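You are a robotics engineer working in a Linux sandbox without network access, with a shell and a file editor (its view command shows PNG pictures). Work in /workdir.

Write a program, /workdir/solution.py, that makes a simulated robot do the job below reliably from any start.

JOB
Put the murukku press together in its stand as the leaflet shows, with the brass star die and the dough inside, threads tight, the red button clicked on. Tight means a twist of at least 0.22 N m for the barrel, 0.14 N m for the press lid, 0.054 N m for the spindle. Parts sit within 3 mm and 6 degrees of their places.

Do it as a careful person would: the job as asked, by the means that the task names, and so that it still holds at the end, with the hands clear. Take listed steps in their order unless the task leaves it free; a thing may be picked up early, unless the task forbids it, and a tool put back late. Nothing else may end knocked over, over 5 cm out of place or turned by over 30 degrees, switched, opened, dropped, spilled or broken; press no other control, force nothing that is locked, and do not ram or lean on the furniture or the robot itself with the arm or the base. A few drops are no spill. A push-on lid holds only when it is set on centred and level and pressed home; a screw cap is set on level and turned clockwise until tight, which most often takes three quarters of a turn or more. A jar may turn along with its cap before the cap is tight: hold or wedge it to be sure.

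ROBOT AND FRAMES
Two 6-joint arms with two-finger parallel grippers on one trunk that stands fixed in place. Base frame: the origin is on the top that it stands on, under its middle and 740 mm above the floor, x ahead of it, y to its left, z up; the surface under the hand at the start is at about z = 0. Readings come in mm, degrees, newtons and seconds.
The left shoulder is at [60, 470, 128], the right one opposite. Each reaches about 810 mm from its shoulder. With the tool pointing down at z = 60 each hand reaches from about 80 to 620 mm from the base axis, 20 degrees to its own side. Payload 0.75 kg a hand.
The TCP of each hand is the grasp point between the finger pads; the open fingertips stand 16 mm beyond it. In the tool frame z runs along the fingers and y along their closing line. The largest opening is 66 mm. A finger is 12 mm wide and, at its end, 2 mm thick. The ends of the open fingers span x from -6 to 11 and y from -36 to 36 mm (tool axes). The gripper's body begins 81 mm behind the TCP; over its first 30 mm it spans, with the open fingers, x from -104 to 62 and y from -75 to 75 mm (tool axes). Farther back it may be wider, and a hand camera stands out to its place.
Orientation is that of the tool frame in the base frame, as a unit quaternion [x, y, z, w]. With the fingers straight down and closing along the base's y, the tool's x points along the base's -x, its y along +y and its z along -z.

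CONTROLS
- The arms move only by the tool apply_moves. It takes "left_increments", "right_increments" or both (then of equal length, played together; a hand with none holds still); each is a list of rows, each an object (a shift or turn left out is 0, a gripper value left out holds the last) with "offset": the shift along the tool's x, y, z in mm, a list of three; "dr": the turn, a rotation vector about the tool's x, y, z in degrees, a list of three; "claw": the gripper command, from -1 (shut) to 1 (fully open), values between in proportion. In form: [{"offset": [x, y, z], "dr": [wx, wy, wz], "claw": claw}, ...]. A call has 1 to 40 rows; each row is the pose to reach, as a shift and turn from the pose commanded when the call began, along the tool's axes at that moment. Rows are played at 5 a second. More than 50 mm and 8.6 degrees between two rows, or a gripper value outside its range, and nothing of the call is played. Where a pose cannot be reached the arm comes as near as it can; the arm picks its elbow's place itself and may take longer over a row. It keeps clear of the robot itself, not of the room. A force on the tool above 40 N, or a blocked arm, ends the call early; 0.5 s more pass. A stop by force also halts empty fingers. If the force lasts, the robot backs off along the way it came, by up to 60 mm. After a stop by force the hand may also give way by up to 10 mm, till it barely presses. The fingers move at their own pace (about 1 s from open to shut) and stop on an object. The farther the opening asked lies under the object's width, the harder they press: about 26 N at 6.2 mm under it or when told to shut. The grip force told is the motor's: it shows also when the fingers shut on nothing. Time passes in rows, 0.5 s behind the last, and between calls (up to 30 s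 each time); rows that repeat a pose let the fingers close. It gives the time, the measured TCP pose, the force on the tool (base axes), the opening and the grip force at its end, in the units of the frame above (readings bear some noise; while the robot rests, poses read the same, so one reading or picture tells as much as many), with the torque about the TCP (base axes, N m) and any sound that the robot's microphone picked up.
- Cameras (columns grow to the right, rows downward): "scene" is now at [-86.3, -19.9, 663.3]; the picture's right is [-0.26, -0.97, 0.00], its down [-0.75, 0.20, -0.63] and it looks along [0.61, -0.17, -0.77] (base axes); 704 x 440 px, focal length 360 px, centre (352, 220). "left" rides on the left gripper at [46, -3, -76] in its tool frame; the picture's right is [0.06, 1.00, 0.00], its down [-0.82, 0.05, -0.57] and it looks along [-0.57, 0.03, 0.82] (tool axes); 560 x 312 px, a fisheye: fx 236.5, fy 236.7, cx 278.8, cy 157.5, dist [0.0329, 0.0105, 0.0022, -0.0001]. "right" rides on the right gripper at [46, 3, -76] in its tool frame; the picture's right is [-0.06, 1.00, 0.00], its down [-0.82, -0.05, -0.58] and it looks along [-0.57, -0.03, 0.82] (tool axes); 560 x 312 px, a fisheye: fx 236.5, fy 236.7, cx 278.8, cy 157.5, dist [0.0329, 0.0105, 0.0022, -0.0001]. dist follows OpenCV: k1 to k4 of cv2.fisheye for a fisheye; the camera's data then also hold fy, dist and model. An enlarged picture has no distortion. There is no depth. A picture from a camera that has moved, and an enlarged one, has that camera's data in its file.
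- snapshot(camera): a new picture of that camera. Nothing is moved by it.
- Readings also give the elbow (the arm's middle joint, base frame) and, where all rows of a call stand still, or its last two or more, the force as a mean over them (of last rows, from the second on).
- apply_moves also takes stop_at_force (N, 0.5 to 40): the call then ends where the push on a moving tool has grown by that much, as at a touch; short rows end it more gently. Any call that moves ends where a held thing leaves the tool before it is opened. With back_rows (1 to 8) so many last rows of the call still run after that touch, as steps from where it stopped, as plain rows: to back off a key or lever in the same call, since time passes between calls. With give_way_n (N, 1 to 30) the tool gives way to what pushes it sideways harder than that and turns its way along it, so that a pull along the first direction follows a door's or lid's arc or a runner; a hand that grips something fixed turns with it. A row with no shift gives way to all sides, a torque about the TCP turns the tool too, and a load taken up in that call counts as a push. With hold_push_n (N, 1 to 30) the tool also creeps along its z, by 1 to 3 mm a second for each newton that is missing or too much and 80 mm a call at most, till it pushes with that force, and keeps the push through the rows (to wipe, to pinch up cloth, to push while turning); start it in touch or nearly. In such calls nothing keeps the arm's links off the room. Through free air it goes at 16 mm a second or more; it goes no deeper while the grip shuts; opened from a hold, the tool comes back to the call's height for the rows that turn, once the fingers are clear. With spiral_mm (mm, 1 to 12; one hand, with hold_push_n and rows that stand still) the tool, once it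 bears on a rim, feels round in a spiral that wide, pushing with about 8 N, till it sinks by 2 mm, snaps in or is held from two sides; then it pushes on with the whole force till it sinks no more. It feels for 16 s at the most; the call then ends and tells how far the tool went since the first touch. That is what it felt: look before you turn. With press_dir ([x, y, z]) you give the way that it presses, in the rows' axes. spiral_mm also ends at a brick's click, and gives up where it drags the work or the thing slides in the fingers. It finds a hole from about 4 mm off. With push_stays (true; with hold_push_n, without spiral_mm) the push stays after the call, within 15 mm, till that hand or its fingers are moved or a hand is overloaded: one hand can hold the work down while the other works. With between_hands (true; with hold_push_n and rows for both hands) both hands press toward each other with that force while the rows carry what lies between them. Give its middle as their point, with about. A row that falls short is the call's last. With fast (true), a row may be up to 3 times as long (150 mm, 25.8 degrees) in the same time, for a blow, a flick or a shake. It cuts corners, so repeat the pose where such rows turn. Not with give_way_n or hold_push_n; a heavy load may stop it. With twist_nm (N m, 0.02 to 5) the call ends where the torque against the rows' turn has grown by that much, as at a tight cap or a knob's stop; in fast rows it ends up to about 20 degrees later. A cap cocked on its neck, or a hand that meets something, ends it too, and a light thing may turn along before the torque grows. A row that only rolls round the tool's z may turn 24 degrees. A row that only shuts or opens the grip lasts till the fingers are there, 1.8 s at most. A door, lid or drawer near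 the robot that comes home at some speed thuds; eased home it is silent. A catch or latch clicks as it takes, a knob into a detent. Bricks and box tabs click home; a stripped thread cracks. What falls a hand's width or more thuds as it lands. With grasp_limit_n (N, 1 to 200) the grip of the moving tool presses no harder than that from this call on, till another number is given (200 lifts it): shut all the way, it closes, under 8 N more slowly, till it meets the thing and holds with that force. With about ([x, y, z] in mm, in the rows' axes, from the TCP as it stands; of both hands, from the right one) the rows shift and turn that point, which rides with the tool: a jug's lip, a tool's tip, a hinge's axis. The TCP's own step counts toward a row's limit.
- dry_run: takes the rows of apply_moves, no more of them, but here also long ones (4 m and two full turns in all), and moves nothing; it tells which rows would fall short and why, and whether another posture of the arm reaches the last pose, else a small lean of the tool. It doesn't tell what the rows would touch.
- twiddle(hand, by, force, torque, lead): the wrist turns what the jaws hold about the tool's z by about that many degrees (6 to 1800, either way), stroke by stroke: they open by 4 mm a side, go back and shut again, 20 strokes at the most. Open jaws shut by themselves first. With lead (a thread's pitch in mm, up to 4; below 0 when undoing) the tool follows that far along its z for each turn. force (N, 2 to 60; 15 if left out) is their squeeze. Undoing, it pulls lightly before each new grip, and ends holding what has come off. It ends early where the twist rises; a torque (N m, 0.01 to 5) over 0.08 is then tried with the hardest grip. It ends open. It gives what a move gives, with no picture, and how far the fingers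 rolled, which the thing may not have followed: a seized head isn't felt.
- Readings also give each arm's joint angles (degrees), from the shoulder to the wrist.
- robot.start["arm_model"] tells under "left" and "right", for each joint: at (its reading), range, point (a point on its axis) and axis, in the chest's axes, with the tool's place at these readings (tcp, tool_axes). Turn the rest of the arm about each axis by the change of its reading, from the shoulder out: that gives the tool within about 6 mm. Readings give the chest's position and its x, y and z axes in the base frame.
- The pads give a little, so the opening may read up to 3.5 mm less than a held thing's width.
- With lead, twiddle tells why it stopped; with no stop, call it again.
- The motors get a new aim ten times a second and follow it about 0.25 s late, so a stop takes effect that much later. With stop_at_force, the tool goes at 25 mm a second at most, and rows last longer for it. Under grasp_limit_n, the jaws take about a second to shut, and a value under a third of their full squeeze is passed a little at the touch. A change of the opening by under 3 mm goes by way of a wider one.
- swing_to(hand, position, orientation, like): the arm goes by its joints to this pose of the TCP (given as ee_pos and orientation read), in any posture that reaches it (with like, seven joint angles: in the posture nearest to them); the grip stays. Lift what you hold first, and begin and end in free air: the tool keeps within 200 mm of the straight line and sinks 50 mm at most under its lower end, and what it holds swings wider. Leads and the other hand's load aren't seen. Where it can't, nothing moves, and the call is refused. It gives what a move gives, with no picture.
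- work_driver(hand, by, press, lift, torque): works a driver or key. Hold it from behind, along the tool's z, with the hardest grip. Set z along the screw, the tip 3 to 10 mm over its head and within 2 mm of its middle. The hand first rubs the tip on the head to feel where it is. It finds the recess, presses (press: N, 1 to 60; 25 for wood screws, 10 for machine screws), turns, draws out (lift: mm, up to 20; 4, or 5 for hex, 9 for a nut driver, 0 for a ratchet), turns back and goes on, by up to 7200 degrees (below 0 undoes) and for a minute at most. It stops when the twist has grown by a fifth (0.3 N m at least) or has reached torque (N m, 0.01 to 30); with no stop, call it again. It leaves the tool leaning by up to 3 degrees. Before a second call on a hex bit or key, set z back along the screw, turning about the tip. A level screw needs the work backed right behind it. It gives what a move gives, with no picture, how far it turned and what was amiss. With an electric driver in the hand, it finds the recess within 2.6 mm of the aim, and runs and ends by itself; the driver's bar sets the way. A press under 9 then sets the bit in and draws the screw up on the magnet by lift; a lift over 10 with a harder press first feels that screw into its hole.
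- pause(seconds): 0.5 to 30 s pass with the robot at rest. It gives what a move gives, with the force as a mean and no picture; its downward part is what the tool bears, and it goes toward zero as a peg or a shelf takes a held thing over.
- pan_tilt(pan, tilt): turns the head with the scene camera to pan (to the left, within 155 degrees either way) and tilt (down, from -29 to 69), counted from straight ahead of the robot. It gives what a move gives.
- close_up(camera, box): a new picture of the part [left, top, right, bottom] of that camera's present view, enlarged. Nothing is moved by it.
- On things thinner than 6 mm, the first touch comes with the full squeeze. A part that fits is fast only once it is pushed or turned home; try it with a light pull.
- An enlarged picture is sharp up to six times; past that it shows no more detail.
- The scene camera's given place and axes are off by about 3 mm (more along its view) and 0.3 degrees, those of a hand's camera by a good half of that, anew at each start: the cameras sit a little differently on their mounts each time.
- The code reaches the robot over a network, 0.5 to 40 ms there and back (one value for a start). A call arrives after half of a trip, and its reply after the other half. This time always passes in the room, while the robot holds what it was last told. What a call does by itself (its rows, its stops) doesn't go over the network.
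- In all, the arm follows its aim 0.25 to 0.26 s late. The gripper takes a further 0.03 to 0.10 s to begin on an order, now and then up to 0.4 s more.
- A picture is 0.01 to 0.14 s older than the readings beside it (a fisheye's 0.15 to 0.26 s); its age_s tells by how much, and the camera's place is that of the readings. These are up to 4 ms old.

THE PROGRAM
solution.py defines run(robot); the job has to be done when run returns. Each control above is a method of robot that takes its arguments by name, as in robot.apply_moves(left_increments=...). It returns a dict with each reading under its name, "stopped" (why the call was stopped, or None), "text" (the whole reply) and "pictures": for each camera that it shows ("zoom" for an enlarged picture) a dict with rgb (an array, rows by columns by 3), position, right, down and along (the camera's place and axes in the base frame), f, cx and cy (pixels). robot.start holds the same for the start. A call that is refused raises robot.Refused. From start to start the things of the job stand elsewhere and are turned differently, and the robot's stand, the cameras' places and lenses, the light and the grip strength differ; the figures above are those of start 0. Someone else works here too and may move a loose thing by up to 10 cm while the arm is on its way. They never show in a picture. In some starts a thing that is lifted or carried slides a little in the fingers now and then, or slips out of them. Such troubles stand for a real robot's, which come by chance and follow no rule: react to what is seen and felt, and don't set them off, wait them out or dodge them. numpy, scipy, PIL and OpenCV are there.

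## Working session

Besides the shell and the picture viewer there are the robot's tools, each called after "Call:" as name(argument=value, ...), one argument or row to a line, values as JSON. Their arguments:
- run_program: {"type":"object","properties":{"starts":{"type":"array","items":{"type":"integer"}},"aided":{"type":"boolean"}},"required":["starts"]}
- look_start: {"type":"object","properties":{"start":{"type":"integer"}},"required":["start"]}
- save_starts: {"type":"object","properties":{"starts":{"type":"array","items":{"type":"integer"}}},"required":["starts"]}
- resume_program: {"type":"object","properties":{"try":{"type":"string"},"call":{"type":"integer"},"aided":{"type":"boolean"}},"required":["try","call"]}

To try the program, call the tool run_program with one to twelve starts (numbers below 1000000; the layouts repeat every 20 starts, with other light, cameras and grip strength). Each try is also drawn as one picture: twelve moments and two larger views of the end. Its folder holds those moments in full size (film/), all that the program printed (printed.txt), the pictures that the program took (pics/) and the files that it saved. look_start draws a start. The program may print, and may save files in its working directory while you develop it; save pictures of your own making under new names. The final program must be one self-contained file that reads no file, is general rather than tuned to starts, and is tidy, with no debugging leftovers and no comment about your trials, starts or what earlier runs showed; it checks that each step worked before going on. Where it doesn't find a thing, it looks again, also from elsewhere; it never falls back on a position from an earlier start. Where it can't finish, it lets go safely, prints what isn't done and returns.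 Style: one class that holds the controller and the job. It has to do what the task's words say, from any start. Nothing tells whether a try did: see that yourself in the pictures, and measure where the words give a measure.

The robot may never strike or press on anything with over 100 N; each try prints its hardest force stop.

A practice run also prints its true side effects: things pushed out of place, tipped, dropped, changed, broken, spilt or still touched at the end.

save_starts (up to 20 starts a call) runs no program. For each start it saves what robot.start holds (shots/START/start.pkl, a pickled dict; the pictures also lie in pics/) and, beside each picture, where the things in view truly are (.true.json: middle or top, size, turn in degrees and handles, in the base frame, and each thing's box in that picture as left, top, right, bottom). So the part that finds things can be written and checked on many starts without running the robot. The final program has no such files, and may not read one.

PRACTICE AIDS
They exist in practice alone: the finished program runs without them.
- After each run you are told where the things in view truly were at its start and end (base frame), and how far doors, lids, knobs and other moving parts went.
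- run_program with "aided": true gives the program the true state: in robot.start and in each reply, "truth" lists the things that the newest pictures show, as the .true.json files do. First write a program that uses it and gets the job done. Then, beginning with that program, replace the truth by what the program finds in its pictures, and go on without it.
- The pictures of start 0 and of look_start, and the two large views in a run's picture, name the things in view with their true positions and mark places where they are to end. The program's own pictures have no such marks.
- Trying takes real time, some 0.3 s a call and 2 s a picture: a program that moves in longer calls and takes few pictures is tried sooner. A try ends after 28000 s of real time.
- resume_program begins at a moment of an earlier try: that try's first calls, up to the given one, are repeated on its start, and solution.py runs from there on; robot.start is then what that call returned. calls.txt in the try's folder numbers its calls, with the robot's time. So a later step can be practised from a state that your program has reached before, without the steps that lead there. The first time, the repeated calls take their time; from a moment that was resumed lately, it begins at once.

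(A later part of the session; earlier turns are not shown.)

View /workdir/tmp/b.png

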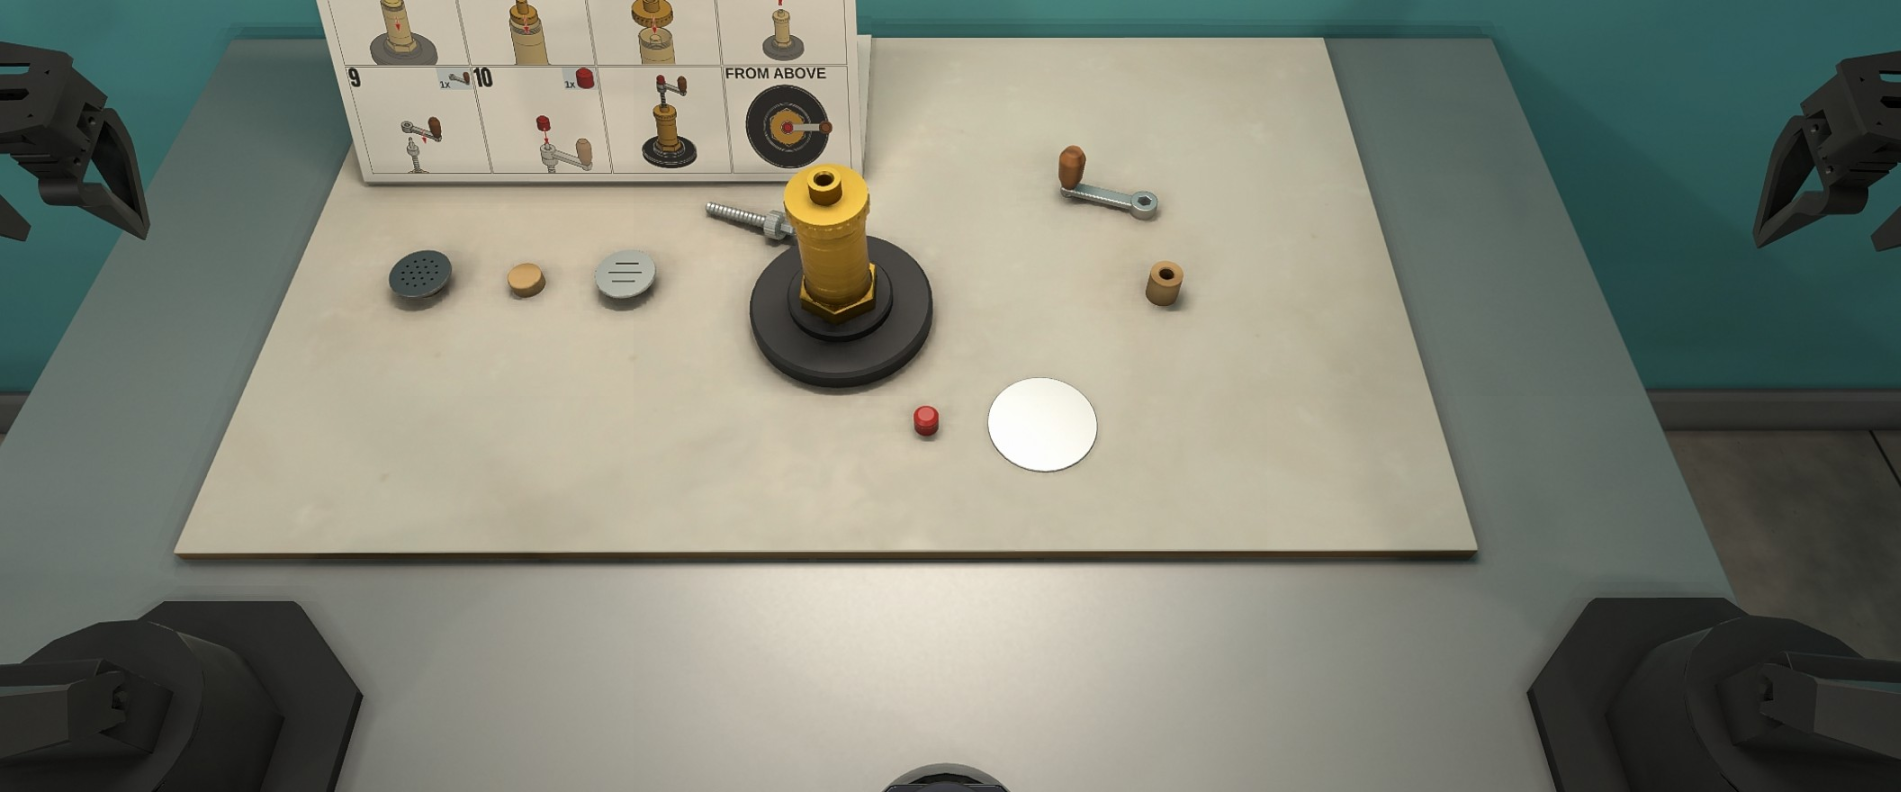

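View /workdir/tmp/a.png

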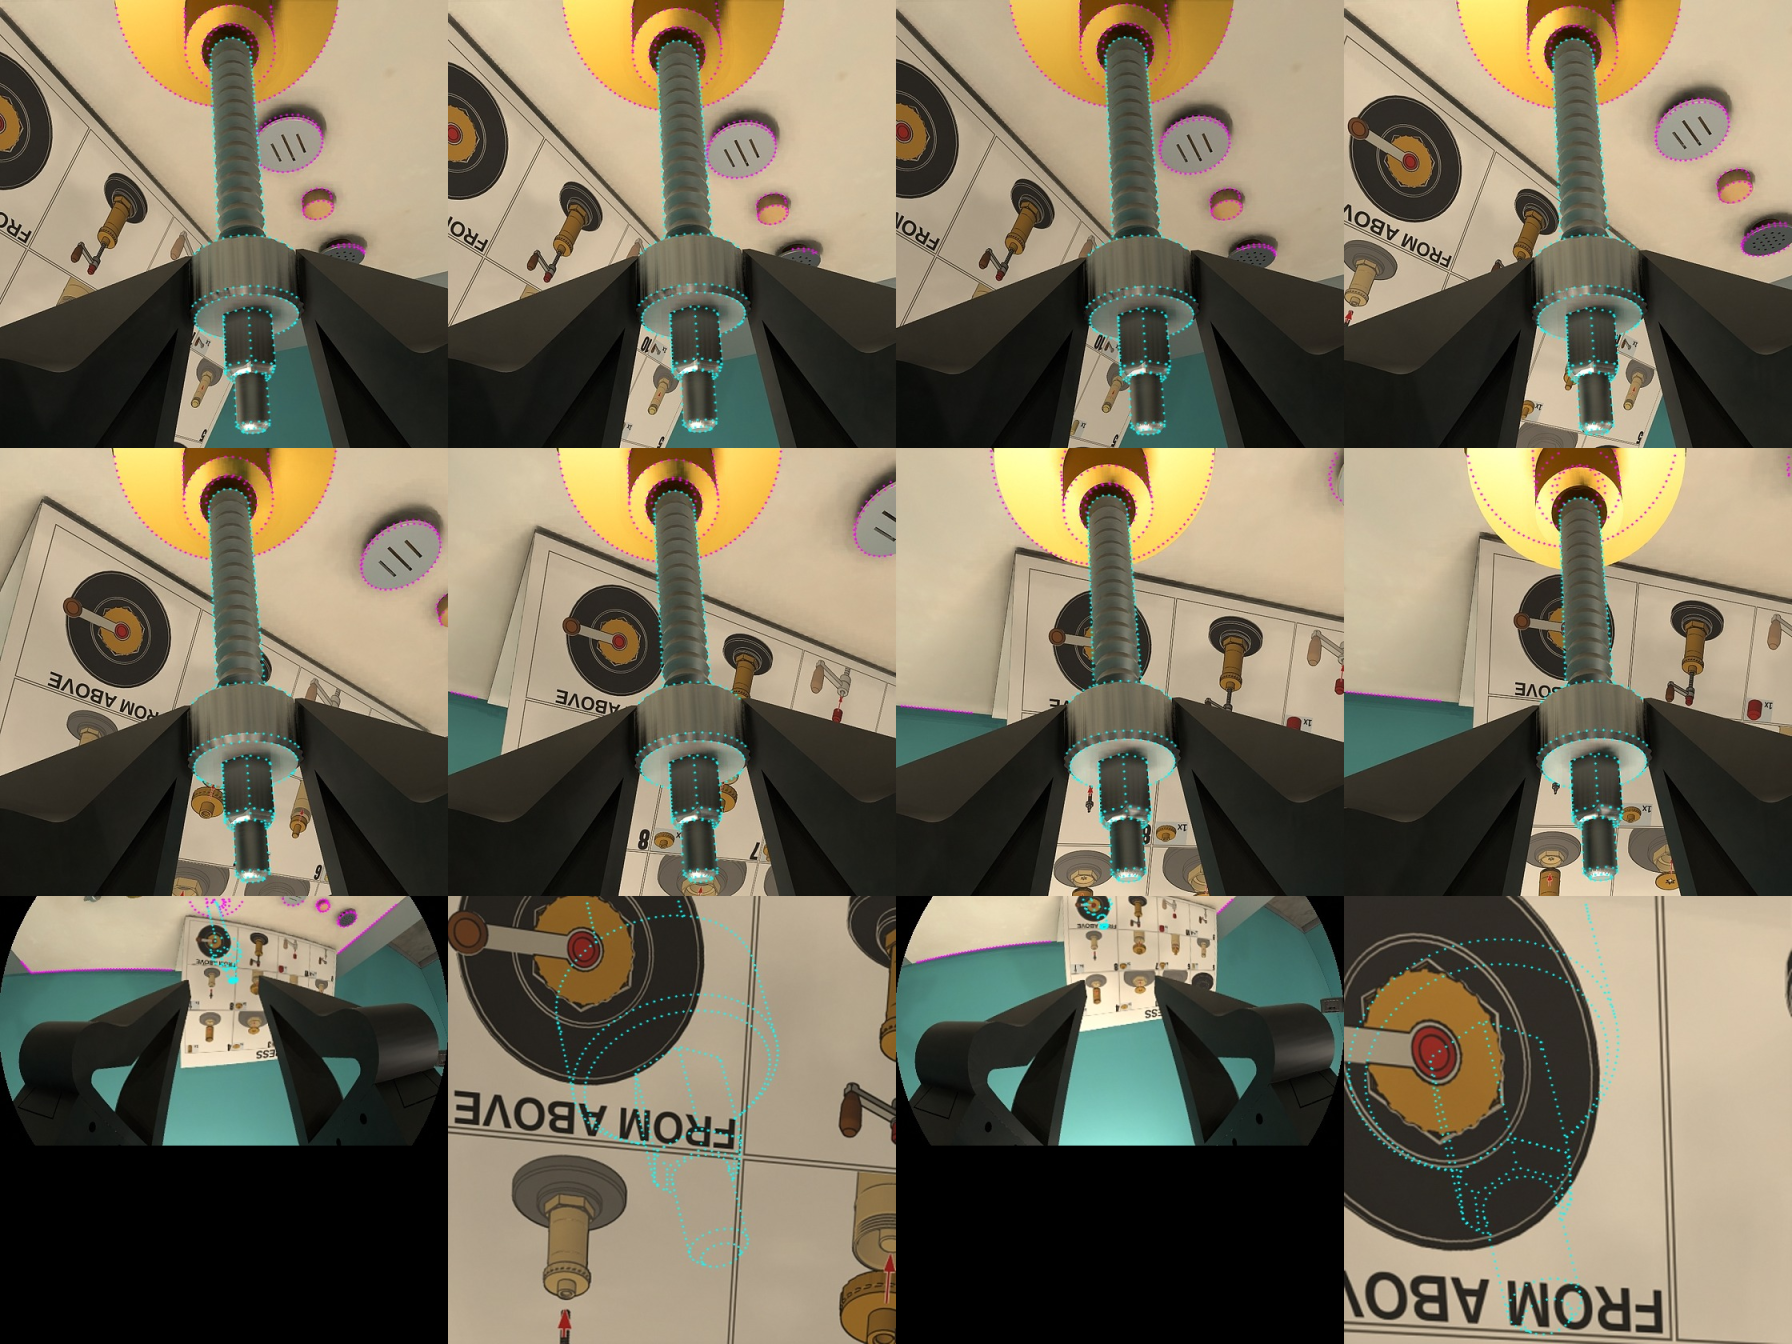

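```bash
cd /workdir && for s in 21 23 27 28 33 34 36; do echo "== $s"; sed -n '/PLAN spindle/,/CHECK spindle/p' runs/023_start$s/log.txt | cut -c1-170; done; awk '/^(50[0-9]|51[0-9]|52[0-5]) /{p=1;print substr($0,1,90)} /^52[6-9] /{exit} p&&/^right_(joint|ee_pos)/{print "      ",$0}' runs/023_start31/replies.txt
```

```text
== 21
c375 t533 v70 PLAN spindle direct 3.95 right [58. 33. 48.  2. 59. -3.] pitch 40
c397 t568 v75 took F[0.9, 0.2, -4.8] Mz-0.01 w20.7 [414.6 -174.4 42.9] tilt 0.1,0.2 yaw 21  spindle:T[414.0, -173.0] z[42.0, 137.0] y-90 t2
c411 t586 v77   bear 2 F[5.5, 4.9, 14.1] Mz0.03 w20.6 [395.8 80.7 159.4] tilt -0.0,-0.5 yaw 42 
c413 t587 v78 fed F[4.4, 4.7, 12.7] Mz0.02 w20.6 [395.9 80.6 159.6] tilt -0.1,-0.6 yaw 42  spindle:T[395.0, 80.0] z[159.0, 253.0] y-76 t0
c415 t591 v78   bear 2 F[2.4, 1.1, 10.8] Mz0.07 w20.6 [395.5 80.6 159.0] tilt -0.0,-0.2 yaw 31 
c419 t595 v79   bear 2 F[-2.9, -9.4, 3.8] Mz0.14 w20.6 [395.9 79.5 159.4] tilt -0.1,-0.1 yaw 20 
c423 t600 v80   bear 2 F[-3.8, -12.2, 3.3] Mz0.16 w20.6 [395.4 79.5 158.6] tilt 0.1,0.3 yaw 9 
c427 t605 v81   bear 2 F[1.9, -0.6, 8.2] Mz0.08 w20.6 [394.4 80.1 159.8] tilt -0.6,-0.6 yaw -2 
c430 t608 v82   bear -2 F[2.7, 2.5, -3.6] Mz0.05 w20.6 [397.1 80.8 159.3] tilt -1.5,-1.0 yaw -2 
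c433 t611 v83   bear 2 F[-0.3, -3.5, 6.6] Mz0.05 w20.6 [397.4 80.6 158.8] tilt -1.3,-0.5 yaw -2 
c434 t612 v83   bear 0 F[1.2, -0.3, 3.3] Mz0.09 w20.6 [398.8 81.6 158.7] tilt -1.5,-0.6 yaw -2 
c440 t616 v84 CHECK spindle (array([-0.2, -0.2,  0.3]), np.float64(0.2)) T[395.0, 80.0] z[158.0, 252.0] y-121 t0
== 23
c379 t565 v73 PLAN spindle direct 3.86 right [58. 32. 50.  1. 58. -2.] pitch 40
c398 t599 v77 took F[-1.2, -0.8, -5.5] Mz0.01 w20.8 [412.0 -178.2 41.1] tilt 0.4,0.6 yaw 11  spindle:T[413.0, -172.0] z[40.0, 135.0] y-90 t0
c415 t621 v80   bear 2 F[-5.0, -8.4, 1.2] Mz0.07 w20.7 [394.8 75.9 159.7] tilt -0.0,-0.3 yaw 72 
c417 t622 v81 fed F[-4.9, -8.4, 2.2] Mz0.06 w20.7 [395.2 76.3 159.8] tilt -0.4,-0.8 yaw 73  spindle:T[395.0, 80.0] z[159.0, 253.0] y-46 t0
c419 t625 v81   bear 2 F[2.2, 2.0, 10.5] Mz0.07 w20.7 [395.3 76.3 159.6] tilt 0.1,-0.1 yaw 62 
c423 t630 v82   bear 2 F[-6.3, -12.3, 1.0] Mz0.01 w20.7 [395.3 75.5 159.9] tilt 0.2,0.2 yaw 51 
c427 t635 v83   bear 2 F[0.9, 1.4, 10.6] Mz0.09 w20.7 [396.9 76.5 159.8] tilt -0.1,0.0 yaw 41 
c431 t640 v84   bear 2 F[-0.4, -3.7, 6.3] Mz-0.12 w20.7 [392.6 72.3 159.2] tilt -0.3,-0.6 yaw 31 
c434 t642 v85   bear -2 F[4.8, 7.9, -2.5] Mz0.03 w20.7 [396.8 76.2 158.6] tilt -1.5,-1.3 yaw 31 
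c437 t646 v86   bear 2 F[1.6, 3.6, 7.0] Mz-0.07 w20.7 [397.2 77.1 158.7] tilt -1.5,-1.0 yaw 31 
c438 t647 v86   bear 0 F[1.2, 2.4, 7.4] Mz0.01 w20.7 [397.4 77.5 158.7] tilt -1.4,-1.0 yaw 32 
c443 t650 v87 CHECK spindle (array([-0.2, -0.1,  0.3]), np.float64(0.2)) T[395.0, 80.0] z[158.0, 252.0] y-88 t0
== 27
c423 t595 v80 PLAN spindle direct 3.98 right [58. 33. 49.  2. 58. -3.] pitch 40
c437 t625 v83 took F[0.0, 1.4, -6.1] Mz-0.06 w21.0 [415.2 -172.0 46.6] tilt -0.3,0.2 yaw 24  spindle:T[414.0, -172.0] z[46.0, 141.0] y-91 t1
c452 t645 v85   bear 2 F[-3.6, -5.5, 6.4] Mz0.01 w20.8 [394.2 79.7 159.4] tilt -0.0,-0.0 yaw 82 
c454 t646 v86 fed F[-2.8, -5.3, 6.0] Mz-0.04 w20.8 [394.8 80.7 159.9] tilt -0.2,-0.6 yaw 83  spindle:T[395.0, 80.0] z[159.0, 253.0] y-37 t0
c456 t649 v86   bear 2 F[-4.7, -8.2, 5.0] Mz-0.04 w21.1 [394.5 79.5 159.4] tilt 0.1,-0.0 yaw 72 
c460 t654 v87   bear 2 F[-4.3, -8.6, 3.5] Mz0.11 w21.1 [394.8 79.6 159.6] tilt 0.0,-0.1 yaw 60 
c464 t659 v88   bear 2 F[4.3, 6.6, 13.4] Mz0.1 w21.1 [394.8 79.7 159.2] tilt -0.0,-0.1 yaw 49 
c468 t664 v89   bear 2 F[-1.7, -3.8, 6.1] Mz0.06 w20.7 [394.9 78.7 159.0] tilt -0.2,-0.0 yaw 38 
c471 t667 v90   bear -2 F[0.8, 2.4, -3.1] Mz-0.06 w20.7 [393.7 79.7 159.2] tilt -0.4,-0.3 yaw 38 
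c474 t669 v91   bear 2 F[-0.9, -5.0, 6.3] Mz0.02 w20.7 [397.7 81.2 158.3] tilt -1.6,-0.8 yaw 38 
c475 t670 v91   bear 0 F[-2.1, -5.0, 4.4] Mz-0.07 w20.7 [396.7 79.2 157.9] tilt -1.3,-0.4 yaw 38 
c481 t675 v92 CHECK spindle (array([ 0. , -0.2,  0.2]), np.float64(0.8)) T[395.0, 80.0] z[158.0, 252.0] y-83 t0
== 28
c770 t983 v108 PLAN spindle direct 2.25 right [57. 31. 48. -3. 71.  6.] pitch 30
c793 t1019 v113 took F[-0.8, -0.4, -5.8] Mz-0.03 w20.9 [418.7 -221.5 45.1] tilt -0.2,-0.1 yaw 8  spindle:T[417.0, -221.0] z[44.0, 139.0] y-90 t1
c806 t1036 v115   bear 2 F[3.4, 5.5, 14.0] Mz-0.06 w20.9 [398.6 33.6 159.5] tilt -0.8,-1.2 yaw 53 
c808 t1037 v116 fed F[3.5, 5.1, 13.6] Mz-0.09 w20.9 [397.2 31.9 159.9] tilt 0.0,-0.2 yaw 53  spindle:T[396.0, 32.0] z[159.0, 253.0] y-48 t1
c810 t1041 v116   bear 2 F[-7.5, -10.6, 5.4] Mz0.09 w20.9 [398.4 32.1 159.9] tilt -0.3,-0.4 yaw 42 
c814 t1046 v117   bear 2 F[-4.2, -7.6, 6.5] Mz0.02 w20.9 [399.2 32.3 159.8] tilt -0.5,-0.3 yaw 32 
c818 t1051 v118   bear 2 F[-5.1, -7.4, 6.5] Mz0.07 w20.9 [402.1 34.4 160.0] tilt -0.6,-0.5 yaw 21 
c823 t1056 v119   bear 2 F[3.5, 6.7, 14.2] Mz0.04 w20.9 [404.4 37.2 160.3] tilt -1.2,-1.0 yaw 10 
c826 t1059 v120   bear -2 F[2.9, 5.0, -1.1] Mz-0.08 w20.9 [398.6 33.9 160.6] tilt 1.3,1.3 yaw 11 
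c830 t1063 v121   bear 2 F[-0.3, -0.5, 7.3] Mz-0.15 w20.9 [399.4 33.1 160.3] tilt 1.3,2.7 yaw 12 
c831 t1064 v121   bear 0 F[-8.3, -12.9, 1.4] Mz-0.03 w20.9 [400.3 33.9 160.2] tilt 1.4,2.6 yaw 12 
c836 t1067 v122 CHECK spindle (array([-0.4, -0.4, -0.6]), np.float64(1.0)) T[395.0, 31.0] z[159.0, 253.0] y-84 t0
== 33
c395 t558 v77 PLAN spindle direct 2.06 right [60. 35. 38. -0. 87.  0.] pitch 20
c416 t592 v82 took F[-0.1, 0.5, -5.1] Mz-0.04 w20.6 [365.6 -219.6 43.1] tilt 0.6,0.2 yaw 0  spindle:T[364.0, -220.0] z[43.0, 137.0] y-90 t0
c439 t621 v85   bear 2 F[4.1, 6.2, 12.0] Mz0.06 w20.8 [346.7 34.3 159.4] tilt -0.4,-1.0 yaw 41 
c441 t622 v86 fed F[5.6, 6.0, 11.9] Mz-0.03 w20.8 [346.8 33.1 159.6] tilt -0.4,-0.3 yaw 41  spindle:T[345.0, 30.0] z[159.0, 253.0] y-46 t0
c443 t626 v86   bear 2 F[5.6, 7.0, 12.4] Mz0.08 w20.8 [347.7 35.1 159.6] tilt -0.6,-0.6 yaw 29 
c447 t631 v87   bear 2 F[0.3, -0.1, 7.4] Mz-0.07 w20.8 [347.0 32.8 159.3] tilt -0.3,-0.3 yaw 18 
c451 t636 v88   bear 2 F[3.3, 6.6, 11.6] Mz-0.04 w20.8 [347.7 33.9 159.6] tilt -0.5,-0.3 yaw 6 
c455 t641 v89   bear 2 F[-3.5, -10.5, -0.6] Mz-0.01 w20.8 [347.2 31.8 159.0] tilt -0.5,-0.2 yaw -6 
c458 t645 v90   bear -2 F[1.1, 2.7, -8.6] Mz-0.03 w20.8 [347.0 32.1 159.7] tilt -0.5,-0.4 yaw -6 
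c461 t648 v91   bear 2 F[6.2, 8.3, 12.2] Mz-0.02 w20.8 [347.2 33.4 159.2] tilt -0.8,-0.9 yaw -6 
c462 t649 v91   bear 0 F[0.5, -1.1, 3.0] Mz-0.08 w20.8 [347.7 33.8 159.2] tilt -0.9,-1.1 yaw -6 
c468 t654 v92 CHECK spindle (array([ 0.3,  0.2, -0.3]), np.float64(0.9)) T[345.0, 30.0] z[159.0, 253.0] y-92 t0
== 34
c430 t622 v80 PLAN spindle direct 1.71 right [53. 30. 46. -1. 83.  3.] pitch 20
c446 t647 v84 took F[-1.0, -0.1, -5.8] Mz-0.02 w20.8 [414.9 -272.8 43.6] tilt 0.4,-0.1 yaw 21  spindle:T[412.0, -271.0] z[43.0, 138.0] y-90 t2
c458 t664 v86   bear 2 F[5.6, 7.1, 12.1] Mz0.13 w20.8 [398.9 -18.6 159.6] tilt -0.2,-0.7 yaw 62 
c460 t666 v87 fed F[5.1, 6.8, 11.1] Mz0.11 w20.8 [399.2 -19.0 159.6] tilt -0.2,-0.5 yaw 62  spindle:T[395.0, -20.0] z[159.0, 253.0] y-57 t0
c462 t669 v87   bear 2 F[5.2, 5.9, 12.2] Mz0.09 w20.8 [399.5 -19.3 159.8] tilt -0.3,-0.2 yaw 51 
c466 t674 v88   bear 2 F[-3.4, -7.5, 3.0] Mz0.13 w20.8 [399.5 -20.0 159.2] tilt -0.3,-0.0 yaw 40 
c470 t679 v89   bear 2 F[-0.8, -2.5, 6.8] Mz0.12 w20.8 [399.3 -20.7 159.3] tilt 0.1,0.2 yaw 29 
c474 t684 v90   bear 2 F[-7.7, -14.0, -0.6] Mz0.07 w20.8 [399.8 -19.8 159.3] tilt -0.2,-0.0 yaw 18 
c477 t686 v91   bear -2 F[0.7, -0.4, -8.1] Mz-0.02 w20.8 [399.7 -20.0 159.5] tilt -0.4,-0.1 yaw 18 
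c480 t690 v92   bear 2 F[-4.0, -8.1, 1.6] Mz-0.02 w20.8 [400.0 -20.2 159.0] tilt -0.6,0.1 yaw 17 
c481 t691 v92   bear 0 F[-7.1, -12.4, -2.2] Mz-0.04 w20.8 [400.2 -20.3 159.0] tilt -0.6,0.2 yaw 17 
c486 t694 v93 CHECK spindle (array([0.1, 0. , 0.5]), np.float64(0.5)) T[395.0, -20.0] z[159.0, 253.0] y-102 t0
== 36
c409 t575 v75 PLAN spindle direct 2.23 right [60. 23. 61. -0. 66.  0.] pitch 30
c428 t609 v79 took F[0.3, 0.3, -5.6] Mz0.06 w20.8 [364.2 -226.4 44.4] tilt 0.2,0.1 yaw 1  spindle:T[363.0, -222.0] z[43.0, 137.0] y-90 t1
c439 t625 v81   bear 2 F[-5.8, -9.4, 6.8] Mz0.06 w20.8 [346.9 28.8 159.5] tilt 0.0,-0.4 yaw 42 
c441 t626 v82 fed F[-6.4, -8.8, 8.0] Mz0.07 w20.8 [346.5 27.5 159.9] tilt 0.2,0.4 yaw 41  spindle:T[345.0, 31.0] z[159.0, 253.0] y-47 t1
c443 t630 v82   bear 2 F[-5.8, -9.6, 8.6] Mz0.08 w20.8 [347.3 29.7 159.6] tilt -0.3,-0.5 yaw 31 
c447 t634 v83   bear 2 F[0.1, -0.3, 11.4] Mz0.11 w20.8 [347.4 28.7 159.6] tilt -0.5,-0.6 yaw 20 
c451 t639 v84   bear 2 F[-0.2, -0.8, 12.3] Mz0.05 w20.6 [346.7 28.1 159.9] tilt -0.2,-0.2 yaw 8 
c455 t644 v85   bear 2 F[0.8, 1.2, 12.6] Mz0.06 w20.6 [347.2 27.3 159.7] tilt -0.7,-0.2 yaw -2 
c458 t647 v86   bear -2 F[5.9, 11.5, 2.9] Mz-0.17 w20.6 [346.6 27.3 159.9] tilt -0.4,-0.5 yaw -3 
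c461 t650 v87   bear 2 F[2.9, 4.0, 14.6] Mz0.05 w20.6 [347.0 27.3 159.6] tilt -0.9,-0.6 yaw -3 
c462 t651 v87   bear 0 F[-0.1, -1.8, 8.4] Mz-0.14 w20.6 [347.4 27.7 159.7] tilt -1.0,-0.8 yaw -3 
c469 t657 v88 CHECK spindle (array([-0.3, -0.6,  0.5]), np.float64(1.0)) T[345.0, 30.0] z[159.0, 253.0] y-90 t0
500 apply_moves {'right_increments': 1} time: 713.3
       right_ee_pos: [393.9, 79.0, 231.9]
       right_joint angles: [57.6, 42.0, 0.0, 31.2, 3.5, 73.3, -10.7]
501 apply_moves {'right_increments': 3} time: 714.5
       right_ee_pos: [394.1, 79.4, 231.8]
       right_joint angles: [57.7, 41.5, 0.0, 32.3, 3.5, 72.3, -10.6]
502 pause {'seconds': 0.5} time: 715.5
       right_ee_pos: [394.0, 79.4, 231.8]
       right_joint angles: [57.7, 41.5, 0.0, 32.4, 3.5, 72.2, -10.6]
504 apply_moves {'right_increments': 6} time: 717.9
       right_ee_pos: [393.7, 79.4, 233.2]
       right_joint angles: [60.0, 40.8, 0.0, 33.5, -4.5, 71.3, 3.1]
505 apply_moves {'right_increments': 3} time: 719.1
       right_ee_pos: [393.3, 79.4, 233.2]
       right_joint angles: [60.2, 40.8, 0.0, 33.5, -4.8, 71.3, 3.3]
506 pause {'seconds': 0.5} time: 720.1
       right_ee_pos: [393.3, 79.5, 233.2]
       right_joint angles: [60.2, 40.8, 0.0, 33.5, -4.8, 71.3, 3.3]
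508 apply_moves {'right_increments': 6} time: 722.5
       right_ee_pos: [393.4, 79.8, 234.9]
       right_joint angles: [62.5, 44.2, 0.0, 26.9, -12.3, 76.4, 16.4]
509 apply_moves {'right_increments': 3} time: 723.6
       right_ee_pos: [394.4, 80.6, 235.0]
       right_joint angles: [62.5, 45.7, 0.0, 24.0, -12.6, 78.0, 16.4]
510 pause {'seconds': 0.5} time: 724.6
       right_ee_pos: [394.4, 80.8, 235.0]
       right_joint angles: [62.6, 45.7, 0.0, 23.9, -12.6, 78.0, 16.4]
512 apply_moves {'right_increments': 6} time: 727.2
       right_ee_pos: [392.3, 78.3, 235.6]
       right_joint angles: [64.7, 49.3, 0.0, 17.2, -19.4, 83.2, 28.3]
513 apply_moves {'right_increments': 3} time: 728.4
       right_ee_pos: [391.8, 78.4, 235.6]
       right_joint angles: [64.7, 49.8, 0.0, 16.2, -19.4, 83.7, 28.1]
514 pause {'seconds': 0.5} time: 729.4
       right_ee_pos: [391.8, 78.4, 235.6]
       right_joint angles: [64.7, 49.8, 0.0, 16.2, -19.4, 83.8, 28.1]
516 apply_moves {'right_increments': 6} time: 732.0
       right_ee_pos: [387.5, 70.4, 237.9]
       right_joint angles: [66.5, 50.8, 0.0, 14.3, -25.1, 87.5, 39.6]
517 apply_moves {'right_increments': 3} time: 733.1
       right_ee_pos: [387.4, 70.2, 237.8]
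       right_joint angles: [66.5, 50.7, 0.0, 14.5, -25.2, 87.5, 39.8]
518 pause {'seconds': 0.5} time: 734.1
       right_ee_pos: [387.4, 70.3, 237.8]
       right_joint angles: [66.5, 50.7, 0.0, 14.5, -25.2, 87.5, 39.8]
520 apply_moves {'right_increments': 3} time: 735.9
       right_ee_pos: [385.2, 69.0, 249.2]
       right_joint angles: [66.6, 50.1, 0.0, 13.6, -25.1, 88.0, 39.7]
521 pause {'seconds': 0.5} time: 736.9
       right_ee_pos: [385.1, 69.2, 248.9]
       right_joint angles: [66.6, 50.2, 0.0, 13.5, -25.1, 88.0, 39.7]
522 pause {'seconds': 0.5} time: 737.9
       right_ee_pos: [385.0, 69.3, 248.9]
       right_joint angles: [66.6, 50.2, 0.0, 13.5, -25.1, 88.0, 39.7]
524 apply_moves {'right_increments': 3} time: 739.7
       right_ee_pos: [389.0, 71.3, 245.6]
       right_joint angles: [66.4, 50.9, 0.0, 13.0, -25.2, 87.3, 40.0]
525 apply_moves {'right_increments': 3} time: 740.9
       right_ee_pos: [388.3, 69.6, 245.4]
       right_joint angles: [66.4, 50.6, 0.0, 13.4, -25.2, 87.6, 40.3]
```

```bash
cd /workdir && ls && wc -l press.py && ls runs | tail -20
```

```text
__pycache__
dev
pics
press.py
runs
shots
solution.py
start0
tmp
1661 press.py
021_start5
022_start0
022_start1
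022_start11
022_start14
022_start16
022_start18
022_start2
022_start4
022_start8
023_start20
023_start21
023_start23
023_start25
023_start27
023_start28
023_start31
023_start33
023_start34
023_start36
```

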